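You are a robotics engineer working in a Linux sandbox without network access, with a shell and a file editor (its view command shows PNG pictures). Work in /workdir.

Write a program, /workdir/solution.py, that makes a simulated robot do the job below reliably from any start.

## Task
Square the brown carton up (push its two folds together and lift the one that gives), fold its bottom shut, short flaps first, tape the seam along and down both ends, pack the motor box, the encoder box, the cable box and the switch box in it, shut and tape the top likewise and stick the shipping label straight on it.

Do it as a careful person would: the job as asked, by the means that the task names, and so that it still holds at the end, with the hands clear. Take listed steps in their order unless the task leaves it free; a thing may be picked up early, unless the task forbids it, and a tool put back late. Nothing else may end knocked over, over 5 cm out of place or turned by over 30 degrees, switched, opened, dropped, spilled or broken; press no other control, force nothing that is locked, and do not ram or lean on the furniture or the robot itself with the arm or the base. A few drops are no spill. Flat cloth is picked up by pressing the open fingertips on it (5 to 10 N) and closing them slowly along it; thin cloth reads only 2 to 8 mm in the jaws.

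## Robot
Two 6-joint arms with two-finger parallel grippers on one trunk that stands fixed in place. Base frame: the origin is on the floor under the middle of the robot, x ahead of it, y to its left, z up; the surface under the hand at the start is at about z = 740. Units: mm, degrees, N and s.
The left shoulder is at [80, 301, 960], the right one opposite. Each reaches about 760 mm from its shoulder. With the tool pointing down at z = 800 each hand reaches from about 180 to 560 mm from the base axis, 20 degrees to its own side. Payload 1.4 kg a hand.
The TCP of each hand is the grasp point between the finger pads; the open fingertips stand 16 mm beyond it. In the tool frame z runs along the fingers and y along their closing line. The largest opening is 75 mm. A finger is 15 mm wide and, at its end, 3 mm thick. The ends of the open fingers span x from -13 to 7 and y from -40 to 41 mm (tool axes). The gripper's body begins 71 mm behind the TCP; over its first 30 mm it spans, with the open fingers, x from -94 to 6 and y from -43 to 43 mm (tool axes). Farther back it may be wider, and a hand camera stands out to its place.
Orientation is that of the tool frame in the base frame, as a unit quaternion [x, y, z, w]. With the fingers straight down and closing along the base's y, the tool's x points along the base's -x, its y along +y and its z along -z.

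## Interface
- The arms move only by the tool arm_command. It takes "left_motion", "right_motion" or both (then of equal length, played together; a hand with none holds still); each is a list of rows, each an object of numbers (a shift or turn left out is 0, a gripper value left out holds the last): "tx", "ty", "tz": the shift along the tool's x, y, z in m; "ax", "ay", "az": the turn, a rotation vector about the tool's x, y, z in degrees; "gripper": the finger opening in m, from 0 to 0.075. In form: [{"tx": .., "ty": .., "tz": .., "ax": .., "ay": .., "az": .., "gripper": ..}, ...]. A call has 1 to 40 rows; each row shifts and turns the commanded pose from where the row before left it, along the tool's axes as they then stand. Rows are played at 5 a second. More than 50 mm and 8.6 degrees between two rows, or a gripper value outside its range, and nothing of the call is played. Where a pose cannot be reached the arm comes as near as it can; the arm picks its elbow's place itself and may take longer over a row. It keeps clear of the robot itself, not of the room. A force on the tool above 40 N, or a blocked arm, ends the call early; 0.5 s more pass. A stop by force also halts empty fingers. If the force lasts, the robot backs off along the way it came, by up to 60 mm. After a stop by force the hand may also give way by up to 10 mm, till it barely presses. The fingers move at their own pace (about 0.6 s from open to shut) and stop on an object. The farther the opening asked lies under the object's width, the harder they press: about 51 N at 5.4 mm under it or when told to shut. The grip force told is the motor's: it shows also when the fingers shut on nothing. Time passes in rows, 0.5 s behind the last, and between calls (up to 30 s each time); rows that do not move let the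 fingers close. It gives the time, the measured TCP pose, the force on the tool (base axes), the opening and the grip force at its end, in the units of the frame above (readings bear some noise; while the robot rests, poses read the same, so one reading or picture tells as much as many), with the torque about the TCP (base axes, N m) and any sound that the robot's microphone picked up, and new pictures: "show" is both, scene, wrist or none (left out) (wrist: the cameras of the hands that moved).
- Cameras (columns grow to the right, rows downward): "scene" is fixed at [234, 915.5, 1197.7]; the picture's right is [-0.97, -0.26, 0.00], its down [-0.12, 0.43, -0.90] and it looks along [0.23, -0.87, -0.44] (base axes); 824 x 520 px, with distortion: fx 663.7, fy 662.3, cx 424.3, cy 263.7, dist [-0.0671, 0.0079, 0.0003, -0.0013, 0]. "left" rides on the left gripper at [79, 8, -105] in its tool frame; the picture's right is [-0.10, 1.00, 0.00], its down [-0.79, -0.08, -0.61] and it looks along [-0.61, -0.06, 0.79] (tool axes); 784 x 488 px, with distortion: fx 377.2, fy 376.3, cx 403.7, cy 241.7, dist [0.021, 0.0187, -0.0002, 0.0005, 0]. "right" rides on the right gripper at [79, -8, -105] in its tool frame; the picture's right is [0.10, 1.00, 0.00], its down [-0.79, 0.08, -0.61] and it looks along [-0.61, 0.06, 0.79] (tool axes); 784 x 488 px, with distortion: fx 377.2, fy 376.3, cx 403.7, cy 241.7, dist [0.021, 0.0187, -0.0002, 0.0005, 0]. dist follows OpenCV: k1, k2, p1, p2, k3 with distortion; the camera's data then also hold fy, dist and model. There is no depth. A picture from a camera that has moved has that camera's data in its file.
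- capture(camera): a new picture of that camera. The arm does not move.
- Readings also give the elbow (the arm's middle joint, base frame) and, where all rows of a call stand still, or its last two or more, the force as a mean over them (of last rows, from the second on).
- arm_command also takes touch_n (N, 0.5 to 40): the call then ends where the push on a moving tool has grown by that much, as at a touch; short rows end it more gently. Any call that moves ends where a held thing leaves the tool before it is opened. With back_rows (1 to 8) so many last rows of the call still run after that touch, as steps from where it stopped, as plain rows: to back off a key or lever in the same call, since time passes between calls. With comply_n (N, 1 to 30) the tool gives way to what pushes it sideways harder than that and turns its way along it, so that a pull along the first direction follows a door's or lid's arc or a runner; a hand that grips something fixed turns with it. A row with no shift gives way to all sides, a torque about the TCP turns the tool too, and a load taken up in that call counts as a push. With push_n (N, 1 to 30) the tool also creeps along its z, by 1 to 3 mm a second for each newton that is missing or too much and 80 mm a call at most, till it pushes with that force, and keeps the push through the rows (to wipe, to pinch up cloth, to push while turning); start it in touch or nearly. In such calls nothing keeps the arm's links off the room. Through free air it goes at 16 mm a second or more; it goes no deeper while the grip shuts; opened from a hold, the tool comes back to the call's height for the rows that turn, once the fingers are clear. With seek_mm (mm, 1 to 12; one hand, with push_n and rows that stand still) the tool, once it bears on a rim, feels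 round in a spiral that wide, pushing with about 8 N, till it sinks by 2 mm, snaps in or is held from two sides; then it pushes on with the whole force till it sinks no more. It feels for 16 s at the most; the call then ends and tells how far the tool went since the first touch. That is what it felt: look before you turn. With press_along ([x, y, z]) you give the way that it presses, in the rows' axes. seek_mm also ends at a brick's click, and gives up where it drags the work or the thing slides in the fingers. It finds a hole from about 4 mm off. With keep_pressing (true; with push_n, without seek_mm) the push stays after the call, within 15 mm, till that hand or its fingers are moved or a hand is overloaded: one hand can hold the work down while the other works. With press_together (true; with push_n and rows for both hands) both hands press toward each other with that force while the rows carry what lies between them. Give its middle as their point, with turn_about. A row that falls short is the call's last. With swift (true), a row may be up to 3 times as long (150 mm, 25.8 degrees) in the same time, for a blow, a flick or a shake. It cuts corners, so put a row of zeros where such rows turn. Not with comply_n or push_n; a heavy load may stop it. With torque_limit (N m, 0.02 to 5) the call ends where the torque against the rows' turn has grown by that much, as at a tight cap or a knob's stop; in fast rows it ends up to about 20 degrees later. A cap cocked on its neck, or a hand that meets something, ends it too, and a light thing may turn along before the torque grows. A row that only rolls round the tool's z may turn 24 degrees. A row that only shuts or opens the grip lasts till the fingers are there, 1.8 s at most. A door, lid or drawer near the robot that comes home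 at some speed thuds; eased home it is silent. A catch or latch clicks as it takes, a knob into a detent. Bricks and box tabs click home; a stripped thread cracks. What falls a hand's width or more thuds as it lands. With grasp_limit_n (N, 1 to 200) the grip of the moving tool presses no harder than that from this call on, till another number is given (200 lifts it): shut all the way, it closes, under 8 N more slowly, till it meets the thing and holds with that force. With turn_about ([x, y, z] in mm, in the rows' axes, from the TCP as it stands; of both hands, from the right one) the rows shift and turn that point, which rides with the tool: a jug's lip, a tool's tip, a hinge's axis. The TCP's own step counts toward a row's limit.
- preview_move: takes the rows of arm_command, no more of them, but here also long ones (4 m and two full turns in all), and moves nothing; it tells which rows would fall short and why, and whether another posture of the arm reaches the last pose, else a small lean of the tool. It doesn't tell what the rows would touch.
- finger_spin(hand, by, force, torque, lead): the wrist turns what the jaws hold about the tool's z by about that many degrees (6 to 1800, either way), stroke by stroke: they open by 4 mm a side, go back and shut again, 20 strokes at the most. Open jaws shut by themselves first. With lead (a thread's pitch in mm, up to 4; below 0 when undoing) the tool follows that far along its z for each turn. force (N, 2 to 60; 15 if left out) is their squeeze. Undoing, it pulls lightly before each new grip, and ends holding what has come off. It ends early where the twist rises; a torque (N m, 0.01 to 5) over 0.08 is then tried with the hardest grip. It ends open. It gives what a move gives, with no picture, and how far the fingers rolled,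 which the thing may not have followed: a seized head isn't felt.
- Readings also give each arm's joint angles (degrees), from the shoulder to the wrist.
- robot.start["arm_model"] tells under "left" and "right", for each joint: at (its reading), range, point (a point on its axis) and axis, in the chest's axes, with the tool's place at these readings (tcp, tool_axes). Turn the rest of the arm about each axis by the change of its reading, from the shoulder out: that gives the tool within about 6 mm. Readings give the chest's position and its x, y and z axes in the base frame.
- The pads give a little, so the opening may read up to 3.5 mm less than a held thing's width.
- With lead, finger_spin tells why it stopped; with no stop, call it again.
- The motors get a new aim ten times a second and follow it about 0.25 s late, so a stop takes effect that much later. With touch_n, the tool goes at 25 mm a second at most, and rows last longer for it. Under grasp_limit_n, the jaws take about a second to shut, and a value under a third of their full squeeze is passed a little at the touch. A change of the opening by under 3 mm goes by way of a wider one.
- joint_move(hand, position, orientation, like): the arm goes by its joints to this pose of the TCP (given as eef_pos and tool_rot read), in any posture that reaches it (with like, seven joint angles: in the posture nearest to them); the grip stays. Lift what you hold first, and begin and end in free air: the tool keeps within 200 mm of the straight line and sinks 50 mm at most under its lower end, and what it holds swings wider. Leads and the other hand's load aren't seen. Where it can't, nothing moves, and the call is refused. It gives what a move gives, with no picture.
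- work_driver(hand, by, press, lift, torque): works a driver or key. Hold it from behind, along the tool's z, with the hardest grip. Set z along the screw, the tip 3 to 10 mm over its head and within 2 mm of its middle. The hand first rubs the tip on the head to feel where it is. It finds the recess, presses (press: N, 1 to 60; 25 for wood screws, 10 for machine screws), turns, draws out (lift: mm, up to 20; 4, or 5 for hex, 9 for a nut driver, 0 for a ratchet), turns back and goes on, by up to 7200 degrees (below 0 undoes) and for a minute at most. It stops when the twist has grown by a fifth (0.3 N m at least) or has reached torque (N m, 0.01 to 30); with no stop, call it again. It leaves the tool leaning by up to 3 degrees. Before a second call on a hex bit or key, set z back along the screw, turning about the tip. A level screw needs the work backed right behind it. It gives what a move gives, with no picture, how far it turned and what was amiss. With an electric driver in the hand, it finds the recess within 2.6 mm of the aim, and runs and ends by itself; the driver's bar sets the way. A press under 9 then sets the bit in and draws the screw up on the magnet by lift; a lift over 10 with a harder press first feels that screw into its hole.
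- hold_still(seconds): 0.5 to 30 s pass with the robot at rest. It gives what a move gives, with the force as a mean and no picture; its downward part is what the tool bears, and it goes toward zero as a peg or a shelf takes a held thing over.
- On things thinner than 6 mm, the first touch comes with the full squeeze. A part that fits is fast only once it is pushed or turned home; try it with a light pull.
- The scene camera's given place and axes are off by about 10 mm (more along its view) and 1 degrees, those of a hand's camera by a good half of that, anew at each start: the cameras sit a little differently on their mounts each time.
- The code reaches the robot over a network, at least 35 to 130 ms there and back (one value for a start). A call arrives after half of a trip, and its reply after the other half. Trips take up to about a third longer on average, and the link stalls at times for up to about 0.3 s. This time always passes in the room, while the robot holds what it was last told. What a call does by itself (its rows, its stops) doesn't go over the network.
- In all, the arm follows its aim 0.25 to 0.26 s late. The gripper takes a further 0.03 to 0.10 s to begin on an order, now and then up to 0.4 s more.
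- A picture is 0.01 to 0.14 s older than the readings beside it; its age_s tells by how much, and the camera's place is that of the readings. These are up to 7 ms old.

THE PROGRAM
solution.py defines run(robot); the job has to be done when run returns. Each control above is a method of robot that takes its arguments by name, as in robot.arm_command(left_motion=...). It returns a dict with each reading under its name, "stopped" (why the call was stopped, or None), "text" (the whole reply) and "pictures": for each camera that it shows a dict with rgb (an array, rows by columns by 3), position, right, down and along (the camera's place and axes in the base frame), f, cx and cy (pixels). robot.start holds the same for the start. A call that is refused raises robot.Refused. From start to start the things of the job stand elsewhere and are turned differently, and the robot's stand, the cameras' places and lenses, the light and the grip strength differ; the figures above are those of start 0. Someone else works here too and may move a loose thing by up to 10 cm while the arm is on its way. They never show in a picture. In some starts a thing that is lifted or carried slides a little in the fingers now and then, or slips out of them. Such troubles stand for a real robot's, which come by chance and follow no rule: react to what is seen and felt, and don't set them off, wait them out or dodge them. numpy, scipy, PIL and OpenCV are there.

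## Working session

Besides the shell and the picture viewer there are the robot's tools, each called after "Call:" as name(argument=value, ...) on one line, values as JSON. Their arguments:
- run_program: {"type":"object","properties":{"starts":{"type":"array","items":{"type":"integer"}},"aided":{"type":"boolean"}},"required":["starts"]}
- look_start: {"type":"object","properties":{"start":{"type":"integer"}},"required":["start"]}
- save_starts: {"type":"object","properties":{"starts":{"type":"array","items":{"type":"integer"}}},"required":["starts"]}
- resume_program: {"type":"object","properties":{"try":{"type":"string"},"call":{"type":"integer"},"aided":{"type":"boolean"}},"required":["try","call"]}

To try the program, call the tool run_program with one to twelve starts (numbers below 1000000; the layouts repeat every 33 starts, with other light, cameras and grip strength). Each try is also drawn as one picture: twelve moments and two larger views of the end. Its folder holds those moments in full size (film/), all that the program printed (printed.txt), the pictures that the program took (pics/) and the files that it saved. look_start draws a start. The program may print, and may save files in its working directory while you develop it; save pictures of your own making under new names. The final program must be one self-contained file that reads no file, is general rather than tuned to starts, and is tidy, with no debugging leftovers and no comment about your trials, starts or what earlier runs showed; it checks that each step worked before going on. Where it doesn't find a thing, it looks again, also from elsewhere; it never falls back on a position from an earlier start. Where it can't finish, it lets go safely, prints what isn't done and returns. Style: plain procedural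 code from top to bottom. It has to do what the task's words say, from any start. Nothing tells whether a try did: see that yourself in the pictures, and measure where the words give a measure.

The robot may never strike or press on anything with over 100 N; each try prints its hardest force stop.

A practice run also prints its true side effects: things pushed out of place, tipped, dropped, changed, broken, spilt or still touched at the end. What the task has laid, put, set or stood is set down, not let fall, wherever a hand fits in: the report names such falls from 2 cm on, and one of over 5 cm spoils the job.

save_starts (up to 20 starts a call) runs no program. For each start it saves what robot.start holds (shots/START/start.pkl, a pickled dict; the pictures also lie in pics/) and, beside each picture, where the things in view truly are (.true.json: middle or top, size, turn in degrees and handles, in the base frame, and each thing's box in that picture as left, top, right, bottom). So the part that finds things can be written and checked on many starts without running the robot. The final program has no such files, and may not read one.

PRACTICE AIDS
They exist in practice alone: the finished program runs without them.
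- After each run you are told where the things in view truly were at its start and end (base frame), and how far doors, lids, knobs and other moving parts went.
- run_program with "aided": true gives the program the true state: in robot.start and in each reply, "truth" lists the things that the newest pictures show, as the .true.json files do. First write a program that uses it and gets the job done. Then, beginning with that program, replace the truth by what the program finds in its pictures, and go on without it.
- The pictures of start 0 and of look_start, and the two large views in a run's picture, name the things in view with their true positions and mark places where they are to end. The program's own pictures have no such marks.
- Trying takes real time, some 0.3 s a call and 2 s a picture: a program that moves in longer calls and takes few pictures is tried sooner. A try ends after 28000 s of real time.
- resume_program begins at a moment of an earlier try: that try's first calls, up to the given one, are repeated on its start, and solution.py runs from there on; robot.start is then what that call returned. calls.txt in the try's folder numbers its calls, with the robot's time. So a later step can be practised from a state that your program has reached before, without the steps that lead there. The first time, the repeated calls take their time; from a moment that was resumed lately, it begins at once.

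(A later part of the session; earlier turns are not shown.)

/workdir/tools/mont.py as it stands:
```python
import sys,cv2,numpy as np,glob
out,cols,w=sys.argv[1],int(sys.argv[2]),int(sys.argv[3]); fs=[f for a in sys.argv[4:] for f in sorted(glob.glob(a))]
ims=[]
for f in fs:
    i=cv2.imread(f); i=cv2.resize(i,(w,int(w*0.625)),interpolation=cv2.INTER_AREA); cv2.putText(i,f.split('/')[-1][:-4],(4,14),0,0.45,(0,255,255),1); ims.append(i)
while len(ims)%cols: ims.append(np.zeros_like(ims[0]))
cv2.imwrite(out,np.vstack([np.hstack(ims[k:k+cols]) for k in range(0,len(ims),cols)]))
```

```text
truly, at the start (base frame, mm): brown carton middle [479.0, 141.0, 742.0], turned -117.0 degrees; motor box middle [312.0, 371.0, 760.0], turned -100.0 degrees; brown carton inside top [439.0, 161.0, 828.0], turned -117.0 degrees; encoder box middle [396.0, 385.0, 757.0], turned -99.0 degrees; cable box middle [511.0, 357.0, 754.0], turned -138.0 degrees; switch box middle [596.0, 461.0, 755.0], turned -160.0 degrees; shipping label middle [706.0, -357.0, 815.0], turned -86.0 degrees; brown carton back bottom flap middle [319.0, 31.0, 752.0], turned to 0.0 degrees (shut 90.0, open 0.0); brown carton right bottom flap middle [307.0, -2.0, 745.0], turned to -0.0 degrees (shut 90.0, open 0.0); brown carton back wall middle [403.0, -11.0, 752.0], turned to 178.0 degrees (shut 90.0, open 0.0); brown carton back top flap middle [487.0, -53.0, 752.0], turned to 0.0 degrees (shut 90.0, open 0.0); brown carton front bottom flap middle [395.0, 183.0, 742.0], turned to 0.0 degrees (shut 90.0, open 0.0); brown carton left bottom flap middle [415.0, 213.0, 749.0], turned to 0.0 degrees (shut 90.0, open 0.0); brown carton left wall middle [495.0, 172.0, 749.0], turned to 2.0 degrees (shut 90.0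, open 0.0); brown carton front top flap middle [563.0, 98.0, 742.0], turned to 0.0 degrees (shut 90.0, open 0.0); brown carton left top flap middle [575.0, 132.0, 749.0], turned to 0.0 degrees (shut 90.0, open 0.0)
truly, at the end (base frame, mm): brown carton middle [493.0, 21.0, 792.0], turned -92.0 degrees; shipping label middle [362.0, 21.0, 845.0], turned -3.0 degrees; red tape gun middle [434.0, -312.0, 769.0], turned 14.0 degrees; brown carton left top flap middle [411.0, 100.0, 839.0], turned to 90.0 degrees (shut 90.0, open 0.0); brown carton left wall middle [411.0, 144.0, 792.0], turned to 87.8 degrees (shut 90.0, open 0.0); brown carton right wall middle [401.0, -100.0, 792.0], turned to 87.8 degrees (shut 90.0, open 0.0); brown carton right top flap middle [401.0, -57.0, 839.0], turned to 89.9 degrees (shut 90.0, open 0.0); brown carton back top flap middle [362.0, 21.0, 843.0], turned to 90.1 degrees (shut 90.0, open 0.0); brown carton back wall middle [319.0, 22.0, 792.0], turned to 92.2 degrees (shut 90.0, open 0.0); tennis ball middle [454.0, 564.0, 777.0], turned -91.0 degrees; brown carton front top flap middle [449.0, 23.0, 843.0], turned to 90.1 degrees (shut 90.0, open 0.0); white dish middle [454.0, 564.0, 751.0], turned -91.0 degrees; brown carton right bottom flap middle [401.0, -57.0, 745.0], turned to 89.7 degrees (shut 90.0, open 0.0)
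truly, parts that move: brown carton back bottom flap turns from 90 (shut) to 0 (open) degrees: 0 at the start, 0 to 90.4 on the way, 90 at the end; brown carton right bottom flap turns from 90 (shut) to 0 (open) degrees: -0 at the start, -0 to 156.6 on the way, 89.7 at the end; brown carton back wall turns from 90 (shut) to 0 (open) degrees: 178 at the start, 45 to 178 on the way, 92.2 at the end; brown carton back top flap turns from 90 (shut) to 0 (open) degrees: 0 at the start, -1.1 to 90.4 on the way, 90.1 at the end; brown carton front bottom flap turns from 90 (shut) to 0 (open) degrees: 0 at the start, 0 to 90.4 on the way, 90 at the end; brown carton left bottom flap turns from 90 (shut) to 0 (open) degrees: 0 at the start, 0 to 155.7 on the way, 89.7 at the end; brown carton left wall turns from 90 (shut) to 0 (open) degrees: 2 at the start, 2 to 135 on the way, 87.8 at the end; brown carton front top flap turns from 90 (shut) to 0 (open) degrees: 0 at the start, -1.4 to 90.3 on the way, 90.1 at the end
Trouble: no tape went on the right half of the seam and the left half of the seam.
The carton is packed, taped and labelled.

start 133: the program ran to its end; ended at 1164 s after 884 calls; force stops 0; side effects: none; picture: runs/126_start133/film.png
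truly, at the start (base frame, mm): brown carton middle [287.0, -39.0, 742.0], turned -91.0 degrees; motor box middle [211.0, 176.0, 760.0], turned 66.0 degrees; brown carton inside top [243.0, -38.0, 828.0], turned -91.0 degrees; encoder box middle [404.0, 232.0, 757.0], turned 84.0 degrees; cable box middle [517.0, 330.0, 754.0], turned 125.0 degrees; switch box middle [523.0, 217.0, 755.0], turned 58.0 degrees; shipping label middle [656.0, -417.0, 815.0], turned -118.0 degrees; tennis ball middle [289.0, 427.0, 777.0], turned -127.0 degrees; brown carton left wall middle [288.0, -3.0, 749.0], turned to 2.0 degrees (shut 90.0, open 0.0); white dish middle [289.0, 427.0, 751.0], turned -127.0 degrees; brown carton front bottom flap middle [193.0, -37.0, 742.0], turned to 0.0 degrees (shut 90.0, open 0.0); brown carton left bottom flap middle [198.0, -2.0, 749.0], turned to 0.0 degrees (shut 90.0, open 0.0); brown carton back wall middle [284.0, -208.0, 752.0], turned to 178.0 degrees (shut 90.0, open 0.0); brown carton back bottom flap middle [190.0, -207.0, 752.0], turned to 0.0 degrees (shut 90.0, open 0.0); brown carton front top flap middle [381.0, -40.0, 742.0], turned to 0.0 degrees (shut 90.0, open 0.0); brown carton left top flap middle [378.0, -5.0, 749.0], turned to 0.0 degrees (shut 90.0, open 0.0)
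truly, at the end (base frame, mm): motor box middle [211.0, 176.0, 760.0], turned 66.0 degrees; brown carton inside top [243.0, -38.0, 828.0], turned -91.0 degrees; encoder box middle [529.0, 447.0, 757.0], turned 120.0 degrees; cable box middle [402.0, 422.0, 754.0], turned 89.0 degrees; switch box middle [456.0, 522.0, 755.0], turned 1.0 degrees; shipping label middle [656.0, -417.0, 815.0], turned -118.0 degrees; tennis ball middle [289.0, 427.0, 777.0], turned -127.0 degrees; brown carton right wall middle [283.0, -244.0, 745.0], turned to 2.0 degrees (shut 90.0, open 0.0); white dish middle [289.0, 427.0, 751.0], turned -127.0 degrees; brown carton back wall middle [284.0, -208.0, 752.0], turned to 178.0 degrees (shut 90.0, open 0.0); brown carton right top flap middle [373.0, -245.0, 745.0], turned to -0.0 degrees (shut 90.0, open 0.0); red tape gun middle [423.0, -442.0, 769.0], turned 54.0 degrees; brown carton right bottom flap middle [193.0, -242.0, 745.0], turned to -0.0 degrees (shut 90.0, open 0.0); brown carton back top flap middle [378.0, -210.0, 752.0], turned to 0.0 degrees (shut 90.0, open 0.0); brown carton back bottom flap middle [190.0, -207.0, 752.0], turned to 0.0 degrees (shut 90.0, open 0.0); brown carton front top flap middle [381.0, -40.0, 742.0], turned to 0.0 degrees (shut 90.0, open 0.0)
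truly, parts that move: brown carton left wall turns from 90 (shut) to 0 (open) degrees: 2 at the start, 2 to 2 on the way, 2 at the end; brown carton front bottom flap turns from 90 (shut) to 0 (open) degrees: 0 at the start, 0 to 0 on the way, 0 at the end; brown carton left bottom flap turns from 90 (shut) to 0 (open) degrees: 0 at the start, 0 to 0 on the way, 0 at the end; brown carton back wall turns from 90 (shut) to 0 (open) degrees: 178 at the start, 178 to 178 on the way, 178 at the end; brown carton back bottom flap turns from 90 (shut) to 0 (open) degrees: 0 at the start, 0 to 0 on the way, 0 at the end; brown carton front top flap turns from 90 (shut) to 0 (open) degrees: 0 at the start, 0 to 0 on the way, 0 at the end; brown carton left top flap turns from 90 (shut) to 0 (open) degrees: 0 at the start, 0 to 0 on the way, 0 at the end; brown carton right wall turns from 90 (shut) to 0 (open) degrees: 2 at the start, 2 to 2 on the way, 2 at the end
Trouble: an arm could not go where it was sent.
Trouble: the boxes are still in the way.
Trouble: the boxes are still in the way.
Trouble: the boxes are still in the way.
Trouble: the boxes are still in the way.
Trouble: the boxes are still in the way.
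Not done: making room; squaring the carton; turning its bottom up; folding the short bottom flaps; shutting and taping the bottom; sliding the carton back; turning it upright; packing the motor box; packing the encoder box; packing the cable box; packing the switch box; folding the short top flaps; shutting and taping the top; putting the tape gun back; sliding the carton back; taking the label; laying it on the carton; pressing it down; clearing the hands.

start 144: the program ran to its end; ended at 944 s after 556 calls; force stops 0; side effects: none; picture: runs/126_start144/film.png
truly, at the start (base frame, mm): brown carton middle [392.0, 64.0, 742.0], turned -90.0 degrees; motor box middle [233.0, 270.0, 760.0], turned 118.0 degrees; brown carton inside top [347.0, 64.0, 828.0], turned -90.0 degrees; encoder box middle [346.0, 307.0, 757.0], turned -133.0 degrees; cable box middle [630.0, 293.0, 754.0], turned -133.0 degrees; switch box middle [477.0, 247.0, 755.0], turned -26.0 degrees; shipping label middle [593.0, -336.0, 815.0], turned -89.0 degrees; brown carton back bottom flap middle [297.0, -105.0, 752.0], turned to 0.0 degrees (shut 90.0, open 0.0); brown carton right bottom flap middle [301.0, -141.0, 745.0], turned to -0.0 degrees (shut 90.0, open 0.0); brown carton back wall middle [391.0, -106.0, 752.0], turned to 178.0 degrees (shut 90.0, open 0.0); brown carton front bottom flap middle [298.0, 64.0, 742.0], turned to 0.0 degrees (shut 90.0, open 0.0); brown carton right wall middle [390.0, -141.0, 745.0], turned to 2.0 degrees (shut 90.0, open 0.0); brown carton left bottom flap middle [302.0, 100.0, 749.0], turned to 0.0 degrees (shut 90.0, open 0.0); brown carton left wall middle [392.0, 99.0, 749.0], turned to 2.0 degrees (shut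 90.0, open 0.0); tennis ball middle [300.0, 465.0, 777.0], turned -67.0 degrees; brown carton back top flap middle [485.0, -107.0, 752.0], turned to 0.0 degrees (shut 90.0, open 0.0)
truly, at the end (base frame, mm): brown carton middle [493.0, 23.0, 792.0], turned -91.0 degrees; shipping label middle [364.0, 22.0, 845.0], turned -1.0 degrees; red tape gun middle [356.0, -388.0, 769.0], turned 12.0 degrees; tennis ball middle [300.0, 465.0, 777.0], turned -67.0 degrees; brown carton left top flap middle [408.0, 100.0, 838.0], turned to 90.9 degrees (shut 90.0, open 0.0); white dish middle [300.0, 465.0, 751.0], turned -67.0 degrees; brown carton left wall middle [407.0, 143.0, 792.0], turned to 88.0 degrees (shut 90.0, open 0.0); brown carton right wall middle [404.0, -101.0, 792.0], turned to 88.0 degrees (shut 90.0, open 0.0); brown carton right top flap middle [404.0, -57.0, 839.0], turned to 89.9 degrees (shut 90.0, open 0.0); brown carton back top flap middle [362.0, 19.0, 843.0], turned to 90.1 degrees (shut 90.0, open 0.0); brown carton left bottom flap middle [408.0, 100.0, 745.0], turned to 89.7 degrees (shut 90.0, open 0.0); brown carton front top flap middle [450.0, 24.0, 843.0], turned to 90.1 degrees (shut 90.0, open 0.0); brown carton back wall middle [319.0, 20.0, 792.0], turned to 92.0 degrees (shut 90.0, open 0.0); label feeder middle [619.0, -336.0, 777.0], turned -89.0 degrees; brown carton back bottom flap middle [362.0, 19.0, 742.0], turned to 90.0 degrees (shut 90.0, open 0.0)
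truly, parts that move: brown carton back bottom flap turns from 90 (shut) to 0 (open) degrees: 0 at the start, -1.5 to 90.4 on the way, 90 at the end; brown carton right bottom flap turns from 90 (shut) to 0 (open) degrees: -0 at the start, -0 to 155.2 on the way, 89.7 at the end; brown carton back wall turns from 90 (shut) to 0 (open) degrees: 178 at the start, 45 to 178 on the way, 92 at the end; brown carton front bottom flap turns from 90 (shut) to 0 (open) degrees: 0 at the start, -1.5 to 90.5 on the way, 90 at the end; brown carton right wall turns from 90 (shut) to 0 (open) degrees: 2 at the start, 2 to 135 on the way, 88 at the end; brown carton left bottom flap turns from 90 (shut) to 0 (open) degrees: 0 at the start, 0 to 155.7 on the way, 89.7 at the end; brown carton left wall turns from 90 (shut) to 0 (open) degrees: 2 at the start, 2 to 135 on the way, 88 at the end; brown carton back top flap turns from 90 (shut) to 0 (open) degrees: 0 at the start, -1.5 to 90.4 on the way, 90.1 at the end
Trouble: a move was stopped: stopped in row 12 (left hand): the held thing left the tool; the commanded pose is now the measured one.
The carton is packed, taped and labelled.

start 145: the program ran to its end; ended at 950 s after 492 calls; force stops 0; side effects: none; picture: runs/126_start145/film.png
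truly, at the start (base frame, mm): brown carton middle [480.0, 5.0, 742.0], turned -90.0 degrees; motor box middle [383.0, 212.0, 760.0], turned -75.0 degrees; brown carton inside top [435.0, 5.0, 828.0], turned -90.0 degrees; encoder box middle [717.0, 323.0, 757.0], turned 171.0 degrees; cable box middle [593.0, 239.0, 754.0], turned 8.0 degrees; switch box middle [693.0, 21.0, 755.0], turned 166.0 degrees; shipping label middle [675.0, -435.0, 815.0], turned -90.0 degrees; tennis ball middle [410.0, 400.0, 777.0], turned -90.0 degrees; brown carton back bottom flap middle [386.0, -165.0, 752.0], turned to 0.0 degrees (shut 90.0, open 0.0); brown carton right bottom flap middle [390.0, -200.0, 745.0], turned to -0.0 degrees (shut 90.0, open 0.0); white dish middle [410.0, 400.0, 751.0], turned -90.0 degrees; brown carton front bottom flap middle [386.0, 5.0, 742.0], turned to 0.0 degrees (shut 90.0, open 0.0); brown carton back wall middle [480.0, -165.0, 752.0], turned to 178.0 degrees (shut 90.0, open 0.0); brown carton right wall middle [480.0, -200.0, 745.0], turned to 2.0 degrees (shut 90.0, open 0.0); brown carton left bottom flap middle [390.0, 40.0, 749.0], turned to 0.0 degrees (shut 90.0, open 0.0); brown carton left wall middle [480.0, 40.0, 749.0], turned to 2.0 degrees (shut 90.0, open 0.0)
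truly, at the end (base frame, mm): brown carton middle [509.0, 20.0, 792.0], turned -93.0 degrees; shipping label middle [374.0, 22.0, 845.0], turned -2.0 degrees; tennis ball middle [410.0, 400.0, 777.0], turned -90.0 degrees; white dish middle [410.0, 400.0, 751.0], turned -90.0 degrees; brown carton left top flap middle [428.0, 100.0, 839.0], turned to 89.9 degrees (shut 90.0, open 0.0); brown carton left wall middle [428.0, 144.0, 792.0], turned to 87.8 degrees (shut 90.0, open 0.0); red tape gun middle [441.0, -457.0, 769.0], turned 10.0 degrees; brown carton right wall middle [415.0, -100.0, 792.0], turned to 87.8 degrees (shut 90.0, open 0.0); brown carton right top flap middle [416.0, -57.0, 839.0], turned to 89.9 degrees (shut 90.0, open 0.0); brown carton back top flap middle [378.0, 21.0, 843.0], turned to 90.1 degrees (shut 90.0, open 0.0); brown carton back wall middle [335.0, 24.0, 792.0], turned to 92.2 degrees (shut 90.0, open 0.0); brown carton left bottom flap middle [428.0, 100.0, 745.0], turned to 89.7 degrees (shut 90.0, open 0.0); brown carton front top flap middle [466.0, 23.0, 843.0], turned to 90.1 degrees (shut 90.0, open 0.0); brown carton back bottom flap middle [378.0, 21.0, 742.0], turned to 90.0 degrees (shut 90.0, open 0.0)
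truly, parts that move: brown carton back bottom flap turns from 90 (shut) to 0 (open) degrees: 0 at the start, 0 to 90.4 on the way, 90 at the end; brown carton right bottom flap turns from 90 (shut) to 0 (open) degrees: -0 at the start, -0 to 160.6 on the way, 89.7 at the end; brown carton front bottom flap turns from 90 (shut) to 0 (open) degrees: 0 at the start, 0 to 90.4 on the way, 90 at the end; brown carton back wall turns from 90 (shut) to 0 (open) degrees: 178 at the start, 45 to 178 on the way, 92.2 at the end; brown carton right wall turns from 90 (shut) to 0 (open) degrees: 2 at the start, 2 to 135 on the way, 87.8 at the end; brown carton left bottom flap turns from 90 (shut) to 0 (open) degrees: 0 at the start, 0 to 153.9 on the way, 89.7 at the end; brown carton left wall turns from 90 (shut) to 0 (open) degrees: 2 at the start, 2 to 135 on the way, 87.8 at the end; brown carton right top flap turns from 90 (shut) to 0 (open) degrees: -0 at the start, -0.9 to 105.6 on the way, 89.9 at the end
The carton is packed, taped and labelled.

start 146: the program ran to its end; ended at 881 s after 475 calls; force stops 0; side effects: none; picture: runs/126_start146/film.png
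truly, at the start (base frame, mm): brown carton middle [462.0, 21.0, 742.0], turned -102.0 degrees; motor box middle [308.0, 253.0, 760.0], turned 48.0 degrees; brown carton inside top [419.0, 30.0, 828.0], turned -102.0 degrees; encoder box middle [468.0, 280.0, 757.0], turned -88.0 degrees; cable box middle [578.0, 389.0, 754.0], turned 76.0 degrees; switch box middle [552.0, 245.0, 755.0], turned 76.0 degrees; shipping label middle [700.0, -355.0, 815.0], turned -90.0 degrees; brown carton back bottom flap middle [335.0, -126.0, 752.0], turned to 0.0 degrees (shut 90.0, open 0.0); brown carton right bottom flap middle [332.0, -162.0, 745.0], turned to -0.0 degrees (shut 90.0, open 0.0); tennis ball middle [347.0, 439.0, 777.0], turned -95.0 degrees; brown carton front bottom flap middle [370.0, 40.0, 742.0], turned to 0.0 degrees (shut 90.0, open 0.0); brown carton left bottom flap middle [381.0, 73.0, 749.0], turned to 0.0 degrees (shut 90.0, open 0.0); brown carton back wall middle [427.0, -146.0, 752.0], turned to 178.0 degrees (shut 90.0, open 0.0); white dish middle [347.0, 439.0, 751.0], turned -95.0 degrees; brown carton left wall middle [469.0, 55.0, 749.0], turned to 2.0 degrees (shut 90.0, open 0.0); brown carton back top flap middle [519.0, -165.0, 752.0], turned to 0.0 degrees (shut 90.0, open 0.0)
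truly, at the end (base frame, mm): brown carton middle [493.0, 21.0, 792.0], turned -92.0 degrees; shipping label middle [363.0, 17.0, 845.0], turned -1.0 degrees; tennis ball middle [347.0, 439.0, 777.0], turned -95.0 degrees; white dish middle [347.0, 439.0, 751.0], turned -95.0 degrees; red tape gun middle [451.0, -374.0, 769.0], turned 26.0 degrees; brown carton left top flap middle [410.0, 99.0, 839.0], turned to 90.5 degrees (shut 90.0, open 0.0); brown carton left wall middle [409.0, 142.0, 792.0], turned to 87.9 degrees (shut 90.0, open 0.0); brown carton right wall middle [402.0, -101.0, 792.0], turned to 87.9 degrees (shut 90.0, open 0.0); brown carton right top flap middle [402.0, -58.0, 839.0], turned to 89.9 degrees (shut 90.0, open 0.0); brown carton back top flap middle [362.0, 19.0, 843.0], turned to 90.1 degrees (shut 90.0, open 0.0); brown carton left bottom flap middle [410.0, 99.0, 745.0], turned to 89.7 degrees (shut 90.0, open 0.0); brown carton back wall middle [319.0, 20.0, 792.0], turned to 92.1 degrees (shut 90.0, open 0.0); brown carton front top flap middle [449.0, 22.0, 843.0], turned to 90.1 degrees (shut 90.0, open 0.0); brown carton back bottom flap middle [362.0, 19.0, 742.0], turned to 90.0 degrees (shut 90.0, open 0.0)
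truly, parts that move: brown carton back bottom flap turns from 90 (shut) to 0 (open) degrees: 0 at the start, 0 to 90.4 on the way, 90 at the end; brown carton right bottom flap turns from 90 (shut) to 0 (open) degrees: -0 at the start, -0 to 156 on the way, 89.7 at the end; brown carton front bottom flap turns from 90 (shut) to 0 (open) degrees: 0 at the start, 0 to 90.4 on the way, 90 at the end; brown carton left bottom flap turns from 90 (shut) to 0 (open) degrees: 0 at the start, 0 to 156.1 on the way, 89.7 at the end; brown carton back wall turns from 90 (shut) to 0 (open) degrees: 178 at the start, 45 to 178 on the way, 92.1 at the end; brown carton left wall turns from 90 (shut) to 0 (open) degrees: 2 at the start, 2 to 135 on the way, 87.9 at the end; brown carton back top flap turns from 90 (shut) to 0 (open) degrees: 0 at the start, -1.5 to 90.4 on the way, 90.1 at the end; brown carton right wall turns from 90 (shut) to 0 (open) degrees: 2 at the start, 2 to 135 on the way, 87.9 at the end
The carton is packed, taped and labelled.

start 171: the program ran to its end; ended at 1208 s after 671 calls; force stops 0; side effects: none; picture: runs/126_start171/film.png
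truly, at the start (base frame, mm): brown carton middle [500.0, 53.0, 742.0], turned -94.0 degrees; motor box middle [495.0, 327.0, 760.0], turned -90.0 degrees; brown carton inside top [455.0, 57.0, 828.0], turned -94.0 degrees; encoder box middle [765.0, 400.0, 757.0], turned 33.0 degrees; cable box middle [651.0, 413.0, 754.0], turned -29.0 degrees; switch box middle [602.0, 273.0, 755.0], turned 14.0 degrees; shipping label middle [795.0, -330.0, 815.0], turned -52.0 degrees; brown carton back bottom flap middle [393.0, -109.0, 752.0], turned to 0.0 degrees (shut 90.0, open 0.0); brown carton right bottom flap middle [395.0, -144.0, 745.0], turned to -0.0 degrees (shut 90.0, open 0.0); brown carton front bottom flap middle [406.0, 61.0, 742.0], turned to 0.0 degrees (shut 90.0, open 0.0); blue shorts middle [76.0, 643.0, 766.0], its own corners (two of the hem, then the upper outer ends) [[126.0, 628.0, 741.0], [44.0, 598.0, 741.0], [33.0, 655.0, 761.0], [41.0, 674.0, 741.0]], the middle of its top edge [-6.0, 623.0, 759.0], 28% lying open; brown carton left bottom flap middle [413.0, 95.0, 749.0], turned to 0.0 degrees (shut 90.0, open 0.0); brown carton back wall middle [487.0, -116.0, 752.0], turned to 178.0 degrees (shut 90.0, open 0.0); brown carton right wall middle [484.0, -151.0, 745.0], turned to 2.0 degrees (shut 90.0, open 0.0); tennis ball middle [494.0, 485.0, 777.0], turned -101.0 degrees; brown carton left wall middle [502.0, 89.0, 749.0], turned to 2.0 degrees (shut 90.0, open 0.0)
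truly, at the end (base frame, mm): brown carton middle [480.0, 55.0, 792.0], turned -34.0 degrees; shipping label middle [795.0, -330.0, 815.0], turned -52.0 degrees; brown carton back wall middle [379.0, -87.0, 792.0], turned to 89.1 degrees (shut 90.0, open 0.0); brown carton back top flap middle [404.0, -51.0, 843.0], turned to 90.2 degrees (shut 90.0, open 0.0); brown carton left top flap middle [364.0, 28.0, 839.0], turned to 90.5 degrees (shut 90.0, open 0.0); tennis ball middle [494.0, 485.0, 777.0], turned -101.0 degrees; brown carton left wall middle [329.0, 53.0, 792.0], turned to 90.9 degrees (shut 90.0, open 0.0); white dish middle [494.0, 485.0, 751.0], turned -101.0 degrees; brown carton right top flap middle [495.0, -60.0, 839.0], turned to 90.0 degrees (shut 90.0, open 0.0); brown carton front top flap middle [455.0, 19.0, 843.0], turned to 90.3 degrees (shut 90.0, open 0.0); red tape gun middle [598.0, -372.0, 769.0], turned 56.0 degrees; brown carton right wall middle [530.0, -85.0, 792.0], turned to 90.9 degrees (shut 90.0, open 0.0); brown carton left bottom flap middle [364.0, 28.0, 745.0], turned to 89.8 degrees (shut 90.0, open 0.0)
truly, parts that move: brown carton back bottom flap turns from 90 (shut) to 0 (open) degrees: 0 at the start, 0 to 90.6 on the way, 90 at the end; brown carton right bottom flap turns from 90 (shut) to 0 (open) degrees: -0 at the start, -0 to 158.2 on the way, 89.7 at the end; brown carton front bottom flap turns from 90 (shut) to 0 (open) degrees: 0 at the start, 0 to 90.8 on the way, 90 at the end; brown carton left bottom flap turns from 90 (shut) to 0 (open) degrees: 0 at the start, 0 to 153.8 on the way, 89.8 at the end; brown carton back wall turns from 90 (shut) to 0 (open) degrees: 178 at the start, 45 to 178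 on the way, 89.1 at the end; brown carton right wall turns from 90 (shut) to 0 (open) degrees: 2 at the start, 2 to 135 on the way, 90.9 at the end; brown carton left wall turns from 90 (shut) to 0 (open) degrees: 2 at the start, 2 to 135 on the way, 90.9 at the end; brown carton right top flap turns from 90 (shut) to 0 (open) degrees: -0 at the start, -0 to 105.6 on the way, 90 at the end
Trouble: a move was stopped: stopped in row 4 (left hand): the held thing left the tool; the commanded pose is now the measured one.
Trouble: no tape went on the right half of the seam and the left half of the seam and the left end.
Trouble: no tape went on the left end.
Trouble: no tape went on the right half of the seam and the left half of the seam and the left end.
Trouble: no tape went on the right half of the seam and the left half of the seam.
Trouble: there is no room for the tape gun.
Trouble: there is no room for the tape gun.
Trouble: there is no room for the tape gun.
Trouble: there is no room for the tape gun.
Not done: shutting and taping the top; putting the tape gun back; sliding the carton back; taking the label; laying it on the carton; pressing it down; clearing the hands.
```

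```bash
cd /workdir; cat src/tape.py; for s in 126_start171 126_start132 122_start152; do echo $s; ls runs/$s/pics/*.png | xargs -n1 basename | sed 's/.png//;s/_left/L/;s/_right/R/' | tr '\n' ' '; echo; done; sed -n 1,3p runs/126_start171/calls.txt | cut -c1-200
```

```text
# ---------------------------------------------------------------- tape gun
# The gun's own frame has its origin in the middle of the handle, x toward the roller and z up as it lies.

GUN_GRASP = vec(45, 0, -9)
TOOL_IN_GUN = turn(Y, -12) @ np.diag([1.0, -1.0, -1.0])
ROLLER = TOOL_IN_GUN.T @ (vec(235, -33.5, 0) - GUN_GRASP)
GUN_WEIGHT = (4.2 * Z, TOOL_IN_GUN.T @ (vec(110, 5, -3) - GUN_GRASP))
GUN_PARTS = np.array([(x, 0, 0, 18) for x in (-45, -15, 75, 195)] + [(230, -28, z, 18) for z in (-14, 14)]
                     + [(133 + x, 25.5 + y, 0, 32) for x in (-20, 20) for y in (-20, 20)])
GUN_BALLS = [(*TOOL_IN_GUN.T @ (part[:3] - GUN_GRASP), part[3]) for part in GUN_PARTS]
GUN_BLOCKS, ROLL, HANDLE_WIDTH = ("roll", "handle", "roller"), vec(133, 25.5, 0), 21.8


def over_handle(handle, yaw, height):
    """The pose for shifting the gun; it leans as the gun's first place calls for."""
    return handle + 16 * heading(yaw) + height * Z, leaning(yaw, np.interp(state["gun_at_first"][0][0], (250, 430), (-12, 12)))


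def lying_gun_pose(handle, yaw, lift=0.0):
    frame = turn(Z, yaw)
    return handle + (29 + lift) * Z + frame @ GUN_GRASP, frame @ TOOL_IN_GUN


def gun_path(goal, goal_yaw):
    """Places of the gun on its way to another one, turning about its roll."""
    handle, yaw = state["gun"]
    start, end = handle + turn(Z, yaw) @ ROLL, goal + turn(Z, goal_yaw) @ ROLL
    return [(start + t * (end - start) - turn(Z, yaw + t * (goal_yaw - yaw)) @ ROLL, yaw + t * (goal_yaw - yaw))
            for t in np.linspace(0, 1, 6)]


def gun_points(handle, yaw):
    return (handle + 29 * Z + GUN_PARTS[:, :3] @ turn(Z, yaw).T)[None]


def gun_is_ready(handle, yaw):
    """Whether the gun, lying so, is out of the carton's way and can be taken up for taping."""
    roll = handle + turn(Z, yaw) @ ROLL
    return (roll[1] < -325 and gaps_to(state["needed"][1:], gun_points(handle, yaw), GUN_PARTS[:, 3]).min() > 0
            and fits("right", [lying_gun_pose(handle, yaw, lift) for lift in (0, 110, 170)], 60, GUN_BLOCKS, -4))


def gun_parking():
    """A place near the gun's own at which it is ready."""
    handle, yaw = state["gun"]
    roll = handle + turn(Z, yaw) @ ROLL
    options = [(abs(angle - 54) + np.hypot(dx, dy) / 3, angle, dx, dy) for angle in range(42, 71, 4)
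               for dx in range(-100, 101, 20) for dy in (0, -15, -30, -50, -70)]
    least = min(room_gaps(gun_points(handle, yaw), GUN_PARTS[:, 3], ("table", *GUN_BLOCKS)).min() - 1, 10)
    for _, angle, dx, dy in sorted(options):
        spot = vec(roll[0] + dx, min(roll[1], -338) + dy, TABLE)
        goal = spot - turn(Z, angle) @ ROLL
        safe = spot[1] > state["table_edge"] + 55 and spot[0] > state["gun_at_first"][0][0] + 25
        if (safe and all(gun_is_ready(goal + 8 * way * Y, angle + 3 * way) for way in (-1, 1))
                and all(room_gaps(gun_points(*place), GUN_PARTS[:, 3], ("table", *GUN_BLOCKS)).min() > least
                        and fits("right", [over_handle(*place, height) for height in (26, 130)], 66, GUN_BLOCKS, -4)
                        for place in gun_path(goal, angle))):
            return goal, angle
    raise Failed("there is no room for the tape gun")


def grasp_gun(hover, near, at_handle):
    swing(right=hover, grips={"right": 64})
    require_still_there(["right"], GUN_RED, "gun red", *state["gun"], "tape gun")
    move(speed=120, right=[near, at_handle])
    state["gun_touched"] = True
    grip(right=0)
    dev_note('gun width', opening("right"))
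    state["gun_held"] = abs(opening("right") - HANDLE_WIDTH) < 3
    if not state["gun_held"]:
        grip(right=64)
        raise Failed("the fingers missed the tape gun's handle")


def shift_gun(goal, goal_yaw):
    """Move and turn the gun as it lies on the table."""
    path = gun_path(goal, goal_yaw)
    grasp_gun(*(over_handle(*path[0], height) for height in (130, 45, 26)))
    try:
        state["load"]["right"] = (4.2 * Z, vec(-100, 0, 0))
        move(speed=110, spin=33, right=[over_handle(*place, 34) for place in path] + [over_handle(*path[-1], 28)])
        note_gun(goal, goal_yaw)
    finally:
        state["load"]["right"], state["gun_held"] = None, False
        move(right=(vec(*aim("right")[0][:2], TABLE + 26), aim("right")[1]))
        grip(right=64)
    move(right=over_handle(*path[-1], 130))


def take_gun():
    grasp_gun(*(lying_gun_pose(*state["gun"], lift) for lift in (110, 20, -2)))
    state["load"]["right"], state["carried"]["right"] = GUN_WEIGHT, GUN_BALLS
    for name in GUN_BLOCKS:
        del state["room"][name]
    move(speed=120, right=lying_gun_pose(*state["gun"], 170))
    require(holds_gun(), "the tape gun slipped out of the fingers")


def holds_gun():
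    """Whether the gun is still in the hand; if it has slipped out, that is noted."""
    if state["gun_held"] and opening("right") < HANDLE_WIDTH - 6:
        state["gun_held"], state["carried"]["right"], state["load"]["right"] = False, [], None
        note_gun(*state["gun"])
    return state["gun_held"]


def lay_gun_down():
    handle, yaw = state["gun"]
    swing(right=lying_gun_pose(handle, yaw, 170))
    move(speed=120, right=lying_gun_pose(handle, yaw, 16))
    move(speed=40, right=lying_gun_pose(handle, yaw, -1))
    state["load"]["right"] = None
    move(right=lying_gun_pose(handle, yaw, -2))
    try:
        grip(right=60)
    finally:
        state["carried"]["right"], state["gun_held"] = [], False
        note_gun(handle, yaw)
    move(right=lying_gun_pose(handle, yaw, 110))


def roller_pose(middle, yaw, top, along, height, lean, forward=0.0, down=0.0):
    """The gun upright over the seam, its roller so far along it from the middle and above the top, pushing.

    A push also drives the roller toward the robot, which is made up for."""
    t, a = -heading(yaw), np.radians(lean)
    x, y = -np.cos(a) * Z - np.sin(a) * t, np.sin(a) * Z - np.cos(a) * t
    R = np.column_stack([x, y, cross(x, y)]) @ TOOL_IN_GUN
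    drift = max(0.3 * forward, -0.8 * forward) + 0.7 * max(down, 0)
    spot = middle + along * t + (top + height - TABLE) * Z + drift * heading(yaw + 90)
    return pressing("right", at(spot, R, ROLLER), forward * t - down * Z, ROLLER)


def lay_tape(middle, yaw, top):
    """Roll one strip up the right wall, along the seam and down the left wall, while the left hand holds the flaps.

    The tape takes hold only near the seam, so if the gun sits askew in the fingers, the roller tries to either side.
    Returns the stretches on which no tape was heard to run off the roll."""
    (u, v), bare = axes_of(yaw), []

    def roll(*points, speed=50, stretch=None):
        state["heard"] = ""
        move(speed=speed, right=[roller_pose(middle + askew * v, yaw, top, *point) for point in points])
        if stretch and "rip" not in state["heard"]:
            bare.append(stretch)
        spot = tip("right", ROLLER)
        dev_roll(points[-1], middle, yaw, top)
        return (middle - spot) @ u, spot[2] - top

    def steady(push=0.0, lift=0.0, aside=0.0):
        spot = middle + (top + 2 + lift - TABLE) * Z - 30 * u + (28 + aside) * v
        return pressing("left", at(spot, leaning(-90, 55, -42)), -push * (Z + 0.2 * u))

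    swing(right=roller_pose(middle, yaw, top, -185, 40, 0))
    for askew in (0, -19, 17, -36):
        _, height = roll((-170, -62, 0), speed=130)
        wall, _ = roll((-136, -124 - height, 0, 7), speed=70)
        _, height = roll((wall, -30, 0, 7, -0.5))
        if "rip" in state["heard"]:
            break
        roll((wall - 12, -34, 0), speed=100)
    else:
        raise Failed("the tape does not take hold")
    roll((wall, -39 - height, 0, 7, -0.5), stretch="the right end")
    dev('tape_up')
    along, _ = roll((wall - 4, -5, 0), (wall - 4, 22, 2), (wall + 13, 24, 4), speed=80)
    roll((2 * (wall + 12) - along, 12, 4, 0, 9))
    dev('tape_over')
    roll((-28, 12, 9, 0, 9), speed=60, stretch="the right half of the seam")
    dev('tape_half')
    off = far_flap_pose(middle, yaw, top, 90, along=-60, gap=2)
    move(speed=100, left=[off, shifted(off, 20 * Z - 20 * u)])
    move(left=steady(lift=30, aside=75), grips={"left": 0})
    along, height = roll((40, 12, 25, 0, 9), (95, 12, 38, 0, 9), speed=70, stretch="the left half of the seam")
    level = height - 8
    move(left=steady(lift=18))
    move(speed=60, left=steady(20))
    roll((95 + wall + 245 - along, 12, 42, 0, 9))
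    dev('tape_edge')
    round_edge = ((248, 14), (261, 22), (279, 17), (279, -15))
    _, height = roll(*((wall + along, level + height, 44) for along, height in round_edge), speed=80)
    roll((wall + 272, 2 * level - 32 - height, 47, -8))
    dev('tape_wall')
    roll((wall + 272, level - 65, 46, -8), stretch="the left end")
    dev('tape_end')
    roll((wall + 274, -58, 45), (165, -54, 38), (195, -42, 29), (228, -22, 19), speed=100)
    dev('tape_cut')
    move(left=[steady(), steady(lift=40, aside=40)])
    return bare
126_start171
000L 000R 000_scene 004L 005R 010L 011R 016L 017R 022L 023R 028L 029R 034L 035R 040L 041R 046L 047R 051L 052R 057L 058R 063L 064R 068L 069R 074L 075R 080R 082R 093R 098L 101L 117L 122R 127L 129L 142L 143R 153L 154R 156L 157R 184L 185R 197L 198R 209L 210R 213R 223L 224R 236R 239R 280L 281R 285R 297R 299R 340L 341R 344R 356R 358R 394L 395R 403L 404R 408L 409R 420L 421R 432L 433R 437L 439L 452L 453R 457L 459L 465L 468L 470L 477L 480L 482L 494L 495R 499L 501L 514L 515R 519L 521L 534L 535R 545L 546R 549R 558L 559R 572R 574R 614L 615R 618R 631R 634R 673L 674R 677R 688L 689R 692R 704L 705R 708R 719L 720R 723R 
126_start132
000L 000R 000_scene 004L 005R 010L 011R 016L 017R 022L 023R 028L 029R 034L 035R 040L 041R 046L 047R 051L 052R 057L 058R 063L 064R 069L 070R 075L 076R 081R 083R 095R 101L 102R 112L 113R 115L 116R 144L 145R 158L 159R 170L 171R 175R 184L 185R 198R 201R 238L 239R 248L 249R 253L 254R 259L 260R 271L 272R 283L 284R 289L 291L 304L 305R 309L 311L 324L 325R 329L 331L 344L 345R 349L 351L 382L 384R 394L 395R 398R 407L 408R 422R 424R 464L 465R 468R 482R 484R 519L 520R 523R 525R 535R 543L 544R 548R 559R 576L 577R 
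122_start152
000L 000R 000_scene 004L 005R 010L 011R 016L 017R 022L 023R 028L 029R 034L 035R 040L 041R 046L 047R 051L 052R 057L 058R 063L 064R 068L 069R 075L 076R 081R 083R 094R 099L 101L 113L 116L 129L 130R 139L 140R 143L 144R 170L 171R 183L 184R 196L 197R 200R 210L 211R 223R 226R 268L 269R 272R 284R 286R 322L 323R 332L 333R 337L 338R 349L 350R 361L 362R 366L 368L 371L 373L 386L 387R 391L 393L 400L 403L 405L 417L 418R 423L 425L 429L 431L 443L 444R 448L 451L 463L 464R 475L 476R 479R 481R 490R 499L 500R 513R 515R 550L 551R 554R 556R 566R 574L 575R 579R 590R 607L 608R 
1 2.4 s arm_command
2 3.2 s joint_move
3 4.0 s joint_move
```

View /workdir/runs/126_start171/film.png

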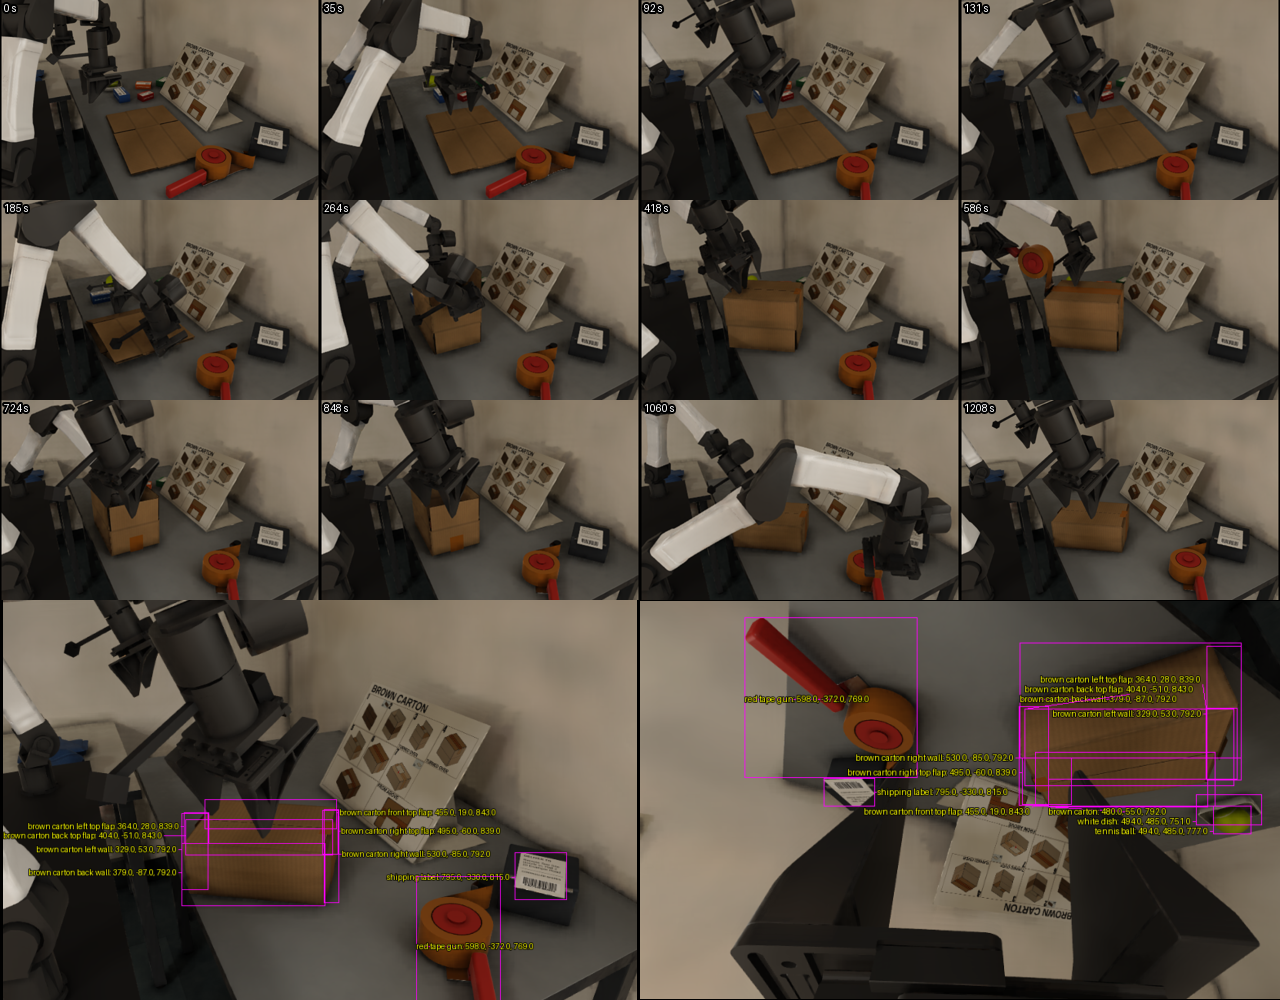

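```bash
cd /workdir/runs; a=126_start171/pics; b=126_start132/pics; c=122_start152/pics; python3 ../tools/mont.py /tmp/m1.png 4 490 $a/280_left.png $a/281_right.png $a/340_left.png $a/341_right.png $a/394_left.png $a/395_right.png $a/614_left.png $a/615_right.png $a/673_left.png $a/674_right.png $b/464_left.png $b/465_right.png $b/519_left.png $b/520_right.png $c/268_left.png $c/269_right.png;  python3 ../tools/mont.py /tmp/m2.png 4 490 $a/239_right.png $a/299_right.png $a/358_right.png $a/574_right.png $a/634_right.png $b/201_right.png $b/424_right.png $b/484_right.png $c/226_right.png $c/286_right.png $c/515_right.png 122_start138/pics/444_right.png; cat $a/239_right.json | head -c 600; grep -n "heard" ../src/*.py; grep -n "def fold_long_flaps" -B22 -A32 ../src/carton.py
```

```text
{"position": [555.6, -376.5, 993.1], "right": [0.8361, -0.5453, 0.0593], "down": [-0.5121, -0.7372, 0.4408], "along": [-0.1967, -0.399, -0.8956], "f": 377.2, "cx": 403.7, "cy": 241.7, "fy": 376.3, "dist": [0.021, 0.0187, -0.0002, 0.0005, 0], "model": "radial", "age_s": 0.038}../src/dev.py:119:            state.update(dict(heard='', tried=[], jumbled=False, jammed=False, gun_touched=True, taped=None, planned_for=keep.get('carton')), **keep); state['robot'].n = state['robot'].last = n; FIRST[0] = step; state['seen'] = False
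../src/motion.py:205:                 greys={side: [] for side in SIDES}, heard="", size={}, box=None, packed=[], tried=[], jumbled=False, jammed=False,
../src/motion.py:240:    state["heard"] += reply.get("heard") or ""
../src/tape.py:140:    Returns the stretches on which no tape was heard to run off the roll."""
../src/tape.py:144:        state["heard"] = ""
../src/tape.py:146:        if stretch and "rip" not in state["heard"]:
../src/tape.py:161:        if "rip" in state["heard"]:
228-            tilt = np.radians(np.interp(own, (90, 150), (30, 16)))
229-            spot, normal = on_flap(middle + (top - 6.5 - TABLE) * Z - LONG / 2 * n, n, own, radius, gap)
230-            pose = reaching(side, spot, tool(np.sin(tilt) * n - np.cos(tilt) * Z, -n), u, (-3, 0, 13), enough=3)
231-            poses[side] = pressing(side, pose, -push * normal - 5 * (own < angle and push > 0) * Z)
232-        return poses
233-
234-    swing(grips={"left": 0, "right": 0}, **hands(0, radius=85, gap=65))
235-    move(**hands(0, gap=22))
236-    move(speed=100, **both([hands(angle, 4.3 * bending(angle)) for angle in (0, *np.linspace(15, 154, 10))]))
237-    dev('short')
238-    wait(5)
239-    move(speed=120, **both([hands(angle) for angle in (134, 112, 90, 70)] + [hands(45, radius=75, gap=35)]))
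240-    move(**hands(0, radius=105, gap=62))
241-
242-
243-def far_flap_pose(middle, yaw, top, angle, push=0.0, along=-45, radius=66, gap=3, width=44, ahead=0.0):
244-    """The left hand astride the far flap: the pad of its outer finger bends it, the other lands on the near flap."""
245-    u, v = axes_of(yaw)
246-    spot, normal = on_flap(middle + (top - 2.5 - TABLE) * Z + along * u + 86.5 * v, -v, angle, radius, gap)
247-    return pressing("left", at(spot - width / 2 * v, leaning(yaw, 40)), ahead * u - push * normal)
248-
249-
250:def fold_long_flaps(middle, yaw, top, packed):
251-    """Shut the near flap, then the far one; the left hand stays to hold both.
252-
253-    While the near one is pushed, the left hand braces the empty carton at its far flap. On the packed carton it
254-    presses the right short flap, which would stand in the way, down on the boxes."""
255-    u, v = axes_of(yaw)
256-
257-    def near(angle, push=0.0, radius=62, gap=5, pull=0.0, tilt=50 if packed else 40):
258-        spot, normal = on_flap(middle + (top - 2.5 - TABLE) * Z + 12 * u - 86.5 * v, v, angle, radius, gap)
259-        return pressing("right", at(spot, leaning(yaw + 101, tilt, 40)), pull * v - push * normal)
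260-
261-    def near_held(push=17.0, pull=0.0):
262-        return near(90, push, gap=2, pull=pull, tilt=39)
263-
264-    def far(angle, push=0.0, **how):
265-        return far_flap_pose(middle, yaw, top, angle, push, **how)
266-
267-    def brace(push=0.0, radius=45, gap=3, width=32):
268-        return far(0, push, along=10, radius=radius, gap=gap, width=width)
269-
270-    def hold_down(angle, push=0.0, gap=5, aside=0.0):
271-        spot, _ = on_flap(middle + (top - 6.5 - TABLE) * Z + LONG / 2 * u + 36 * v, -u, angle, 62, gap)
272-        return pressing("left", at(spot, turn(u, -aside) @ leaning(yaw, 29), (-3, 0, 13)), -push * Z)
273-
274-    angles = (0, 8, 16, 24, 32, 40, 50, 60, 70, 80, 90)
275-    pushes = [near(a, 7.5 * bending(a)) for a in angles[:-2]] + [near(80, 9, gap=3), near(90, 11, gap=2)]
276-    if packed:
277-        swing(grips={"left": 0, "right": 0}, left=shifted(hold_down(60), 82 * Z - 30 * u), right=near(0, radius=100, gap=50))
278-        move(speed=130, left=hold_down(60, gap=20), right=near(0, gap=20))
279-        move(speed=70, left=[hold_down(70, 2), hold_down(90, 4), hold_down(106, 16, aside=6)])
280-        move(speed=60, right=pushes)
281-        move(speed=130, left=[hold_down(95), shifted(hold_down(90), 110 * Z - 30 * u)])
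282-        move(left=far(0, radius=125, gap=14), grips={"left": 44})
```

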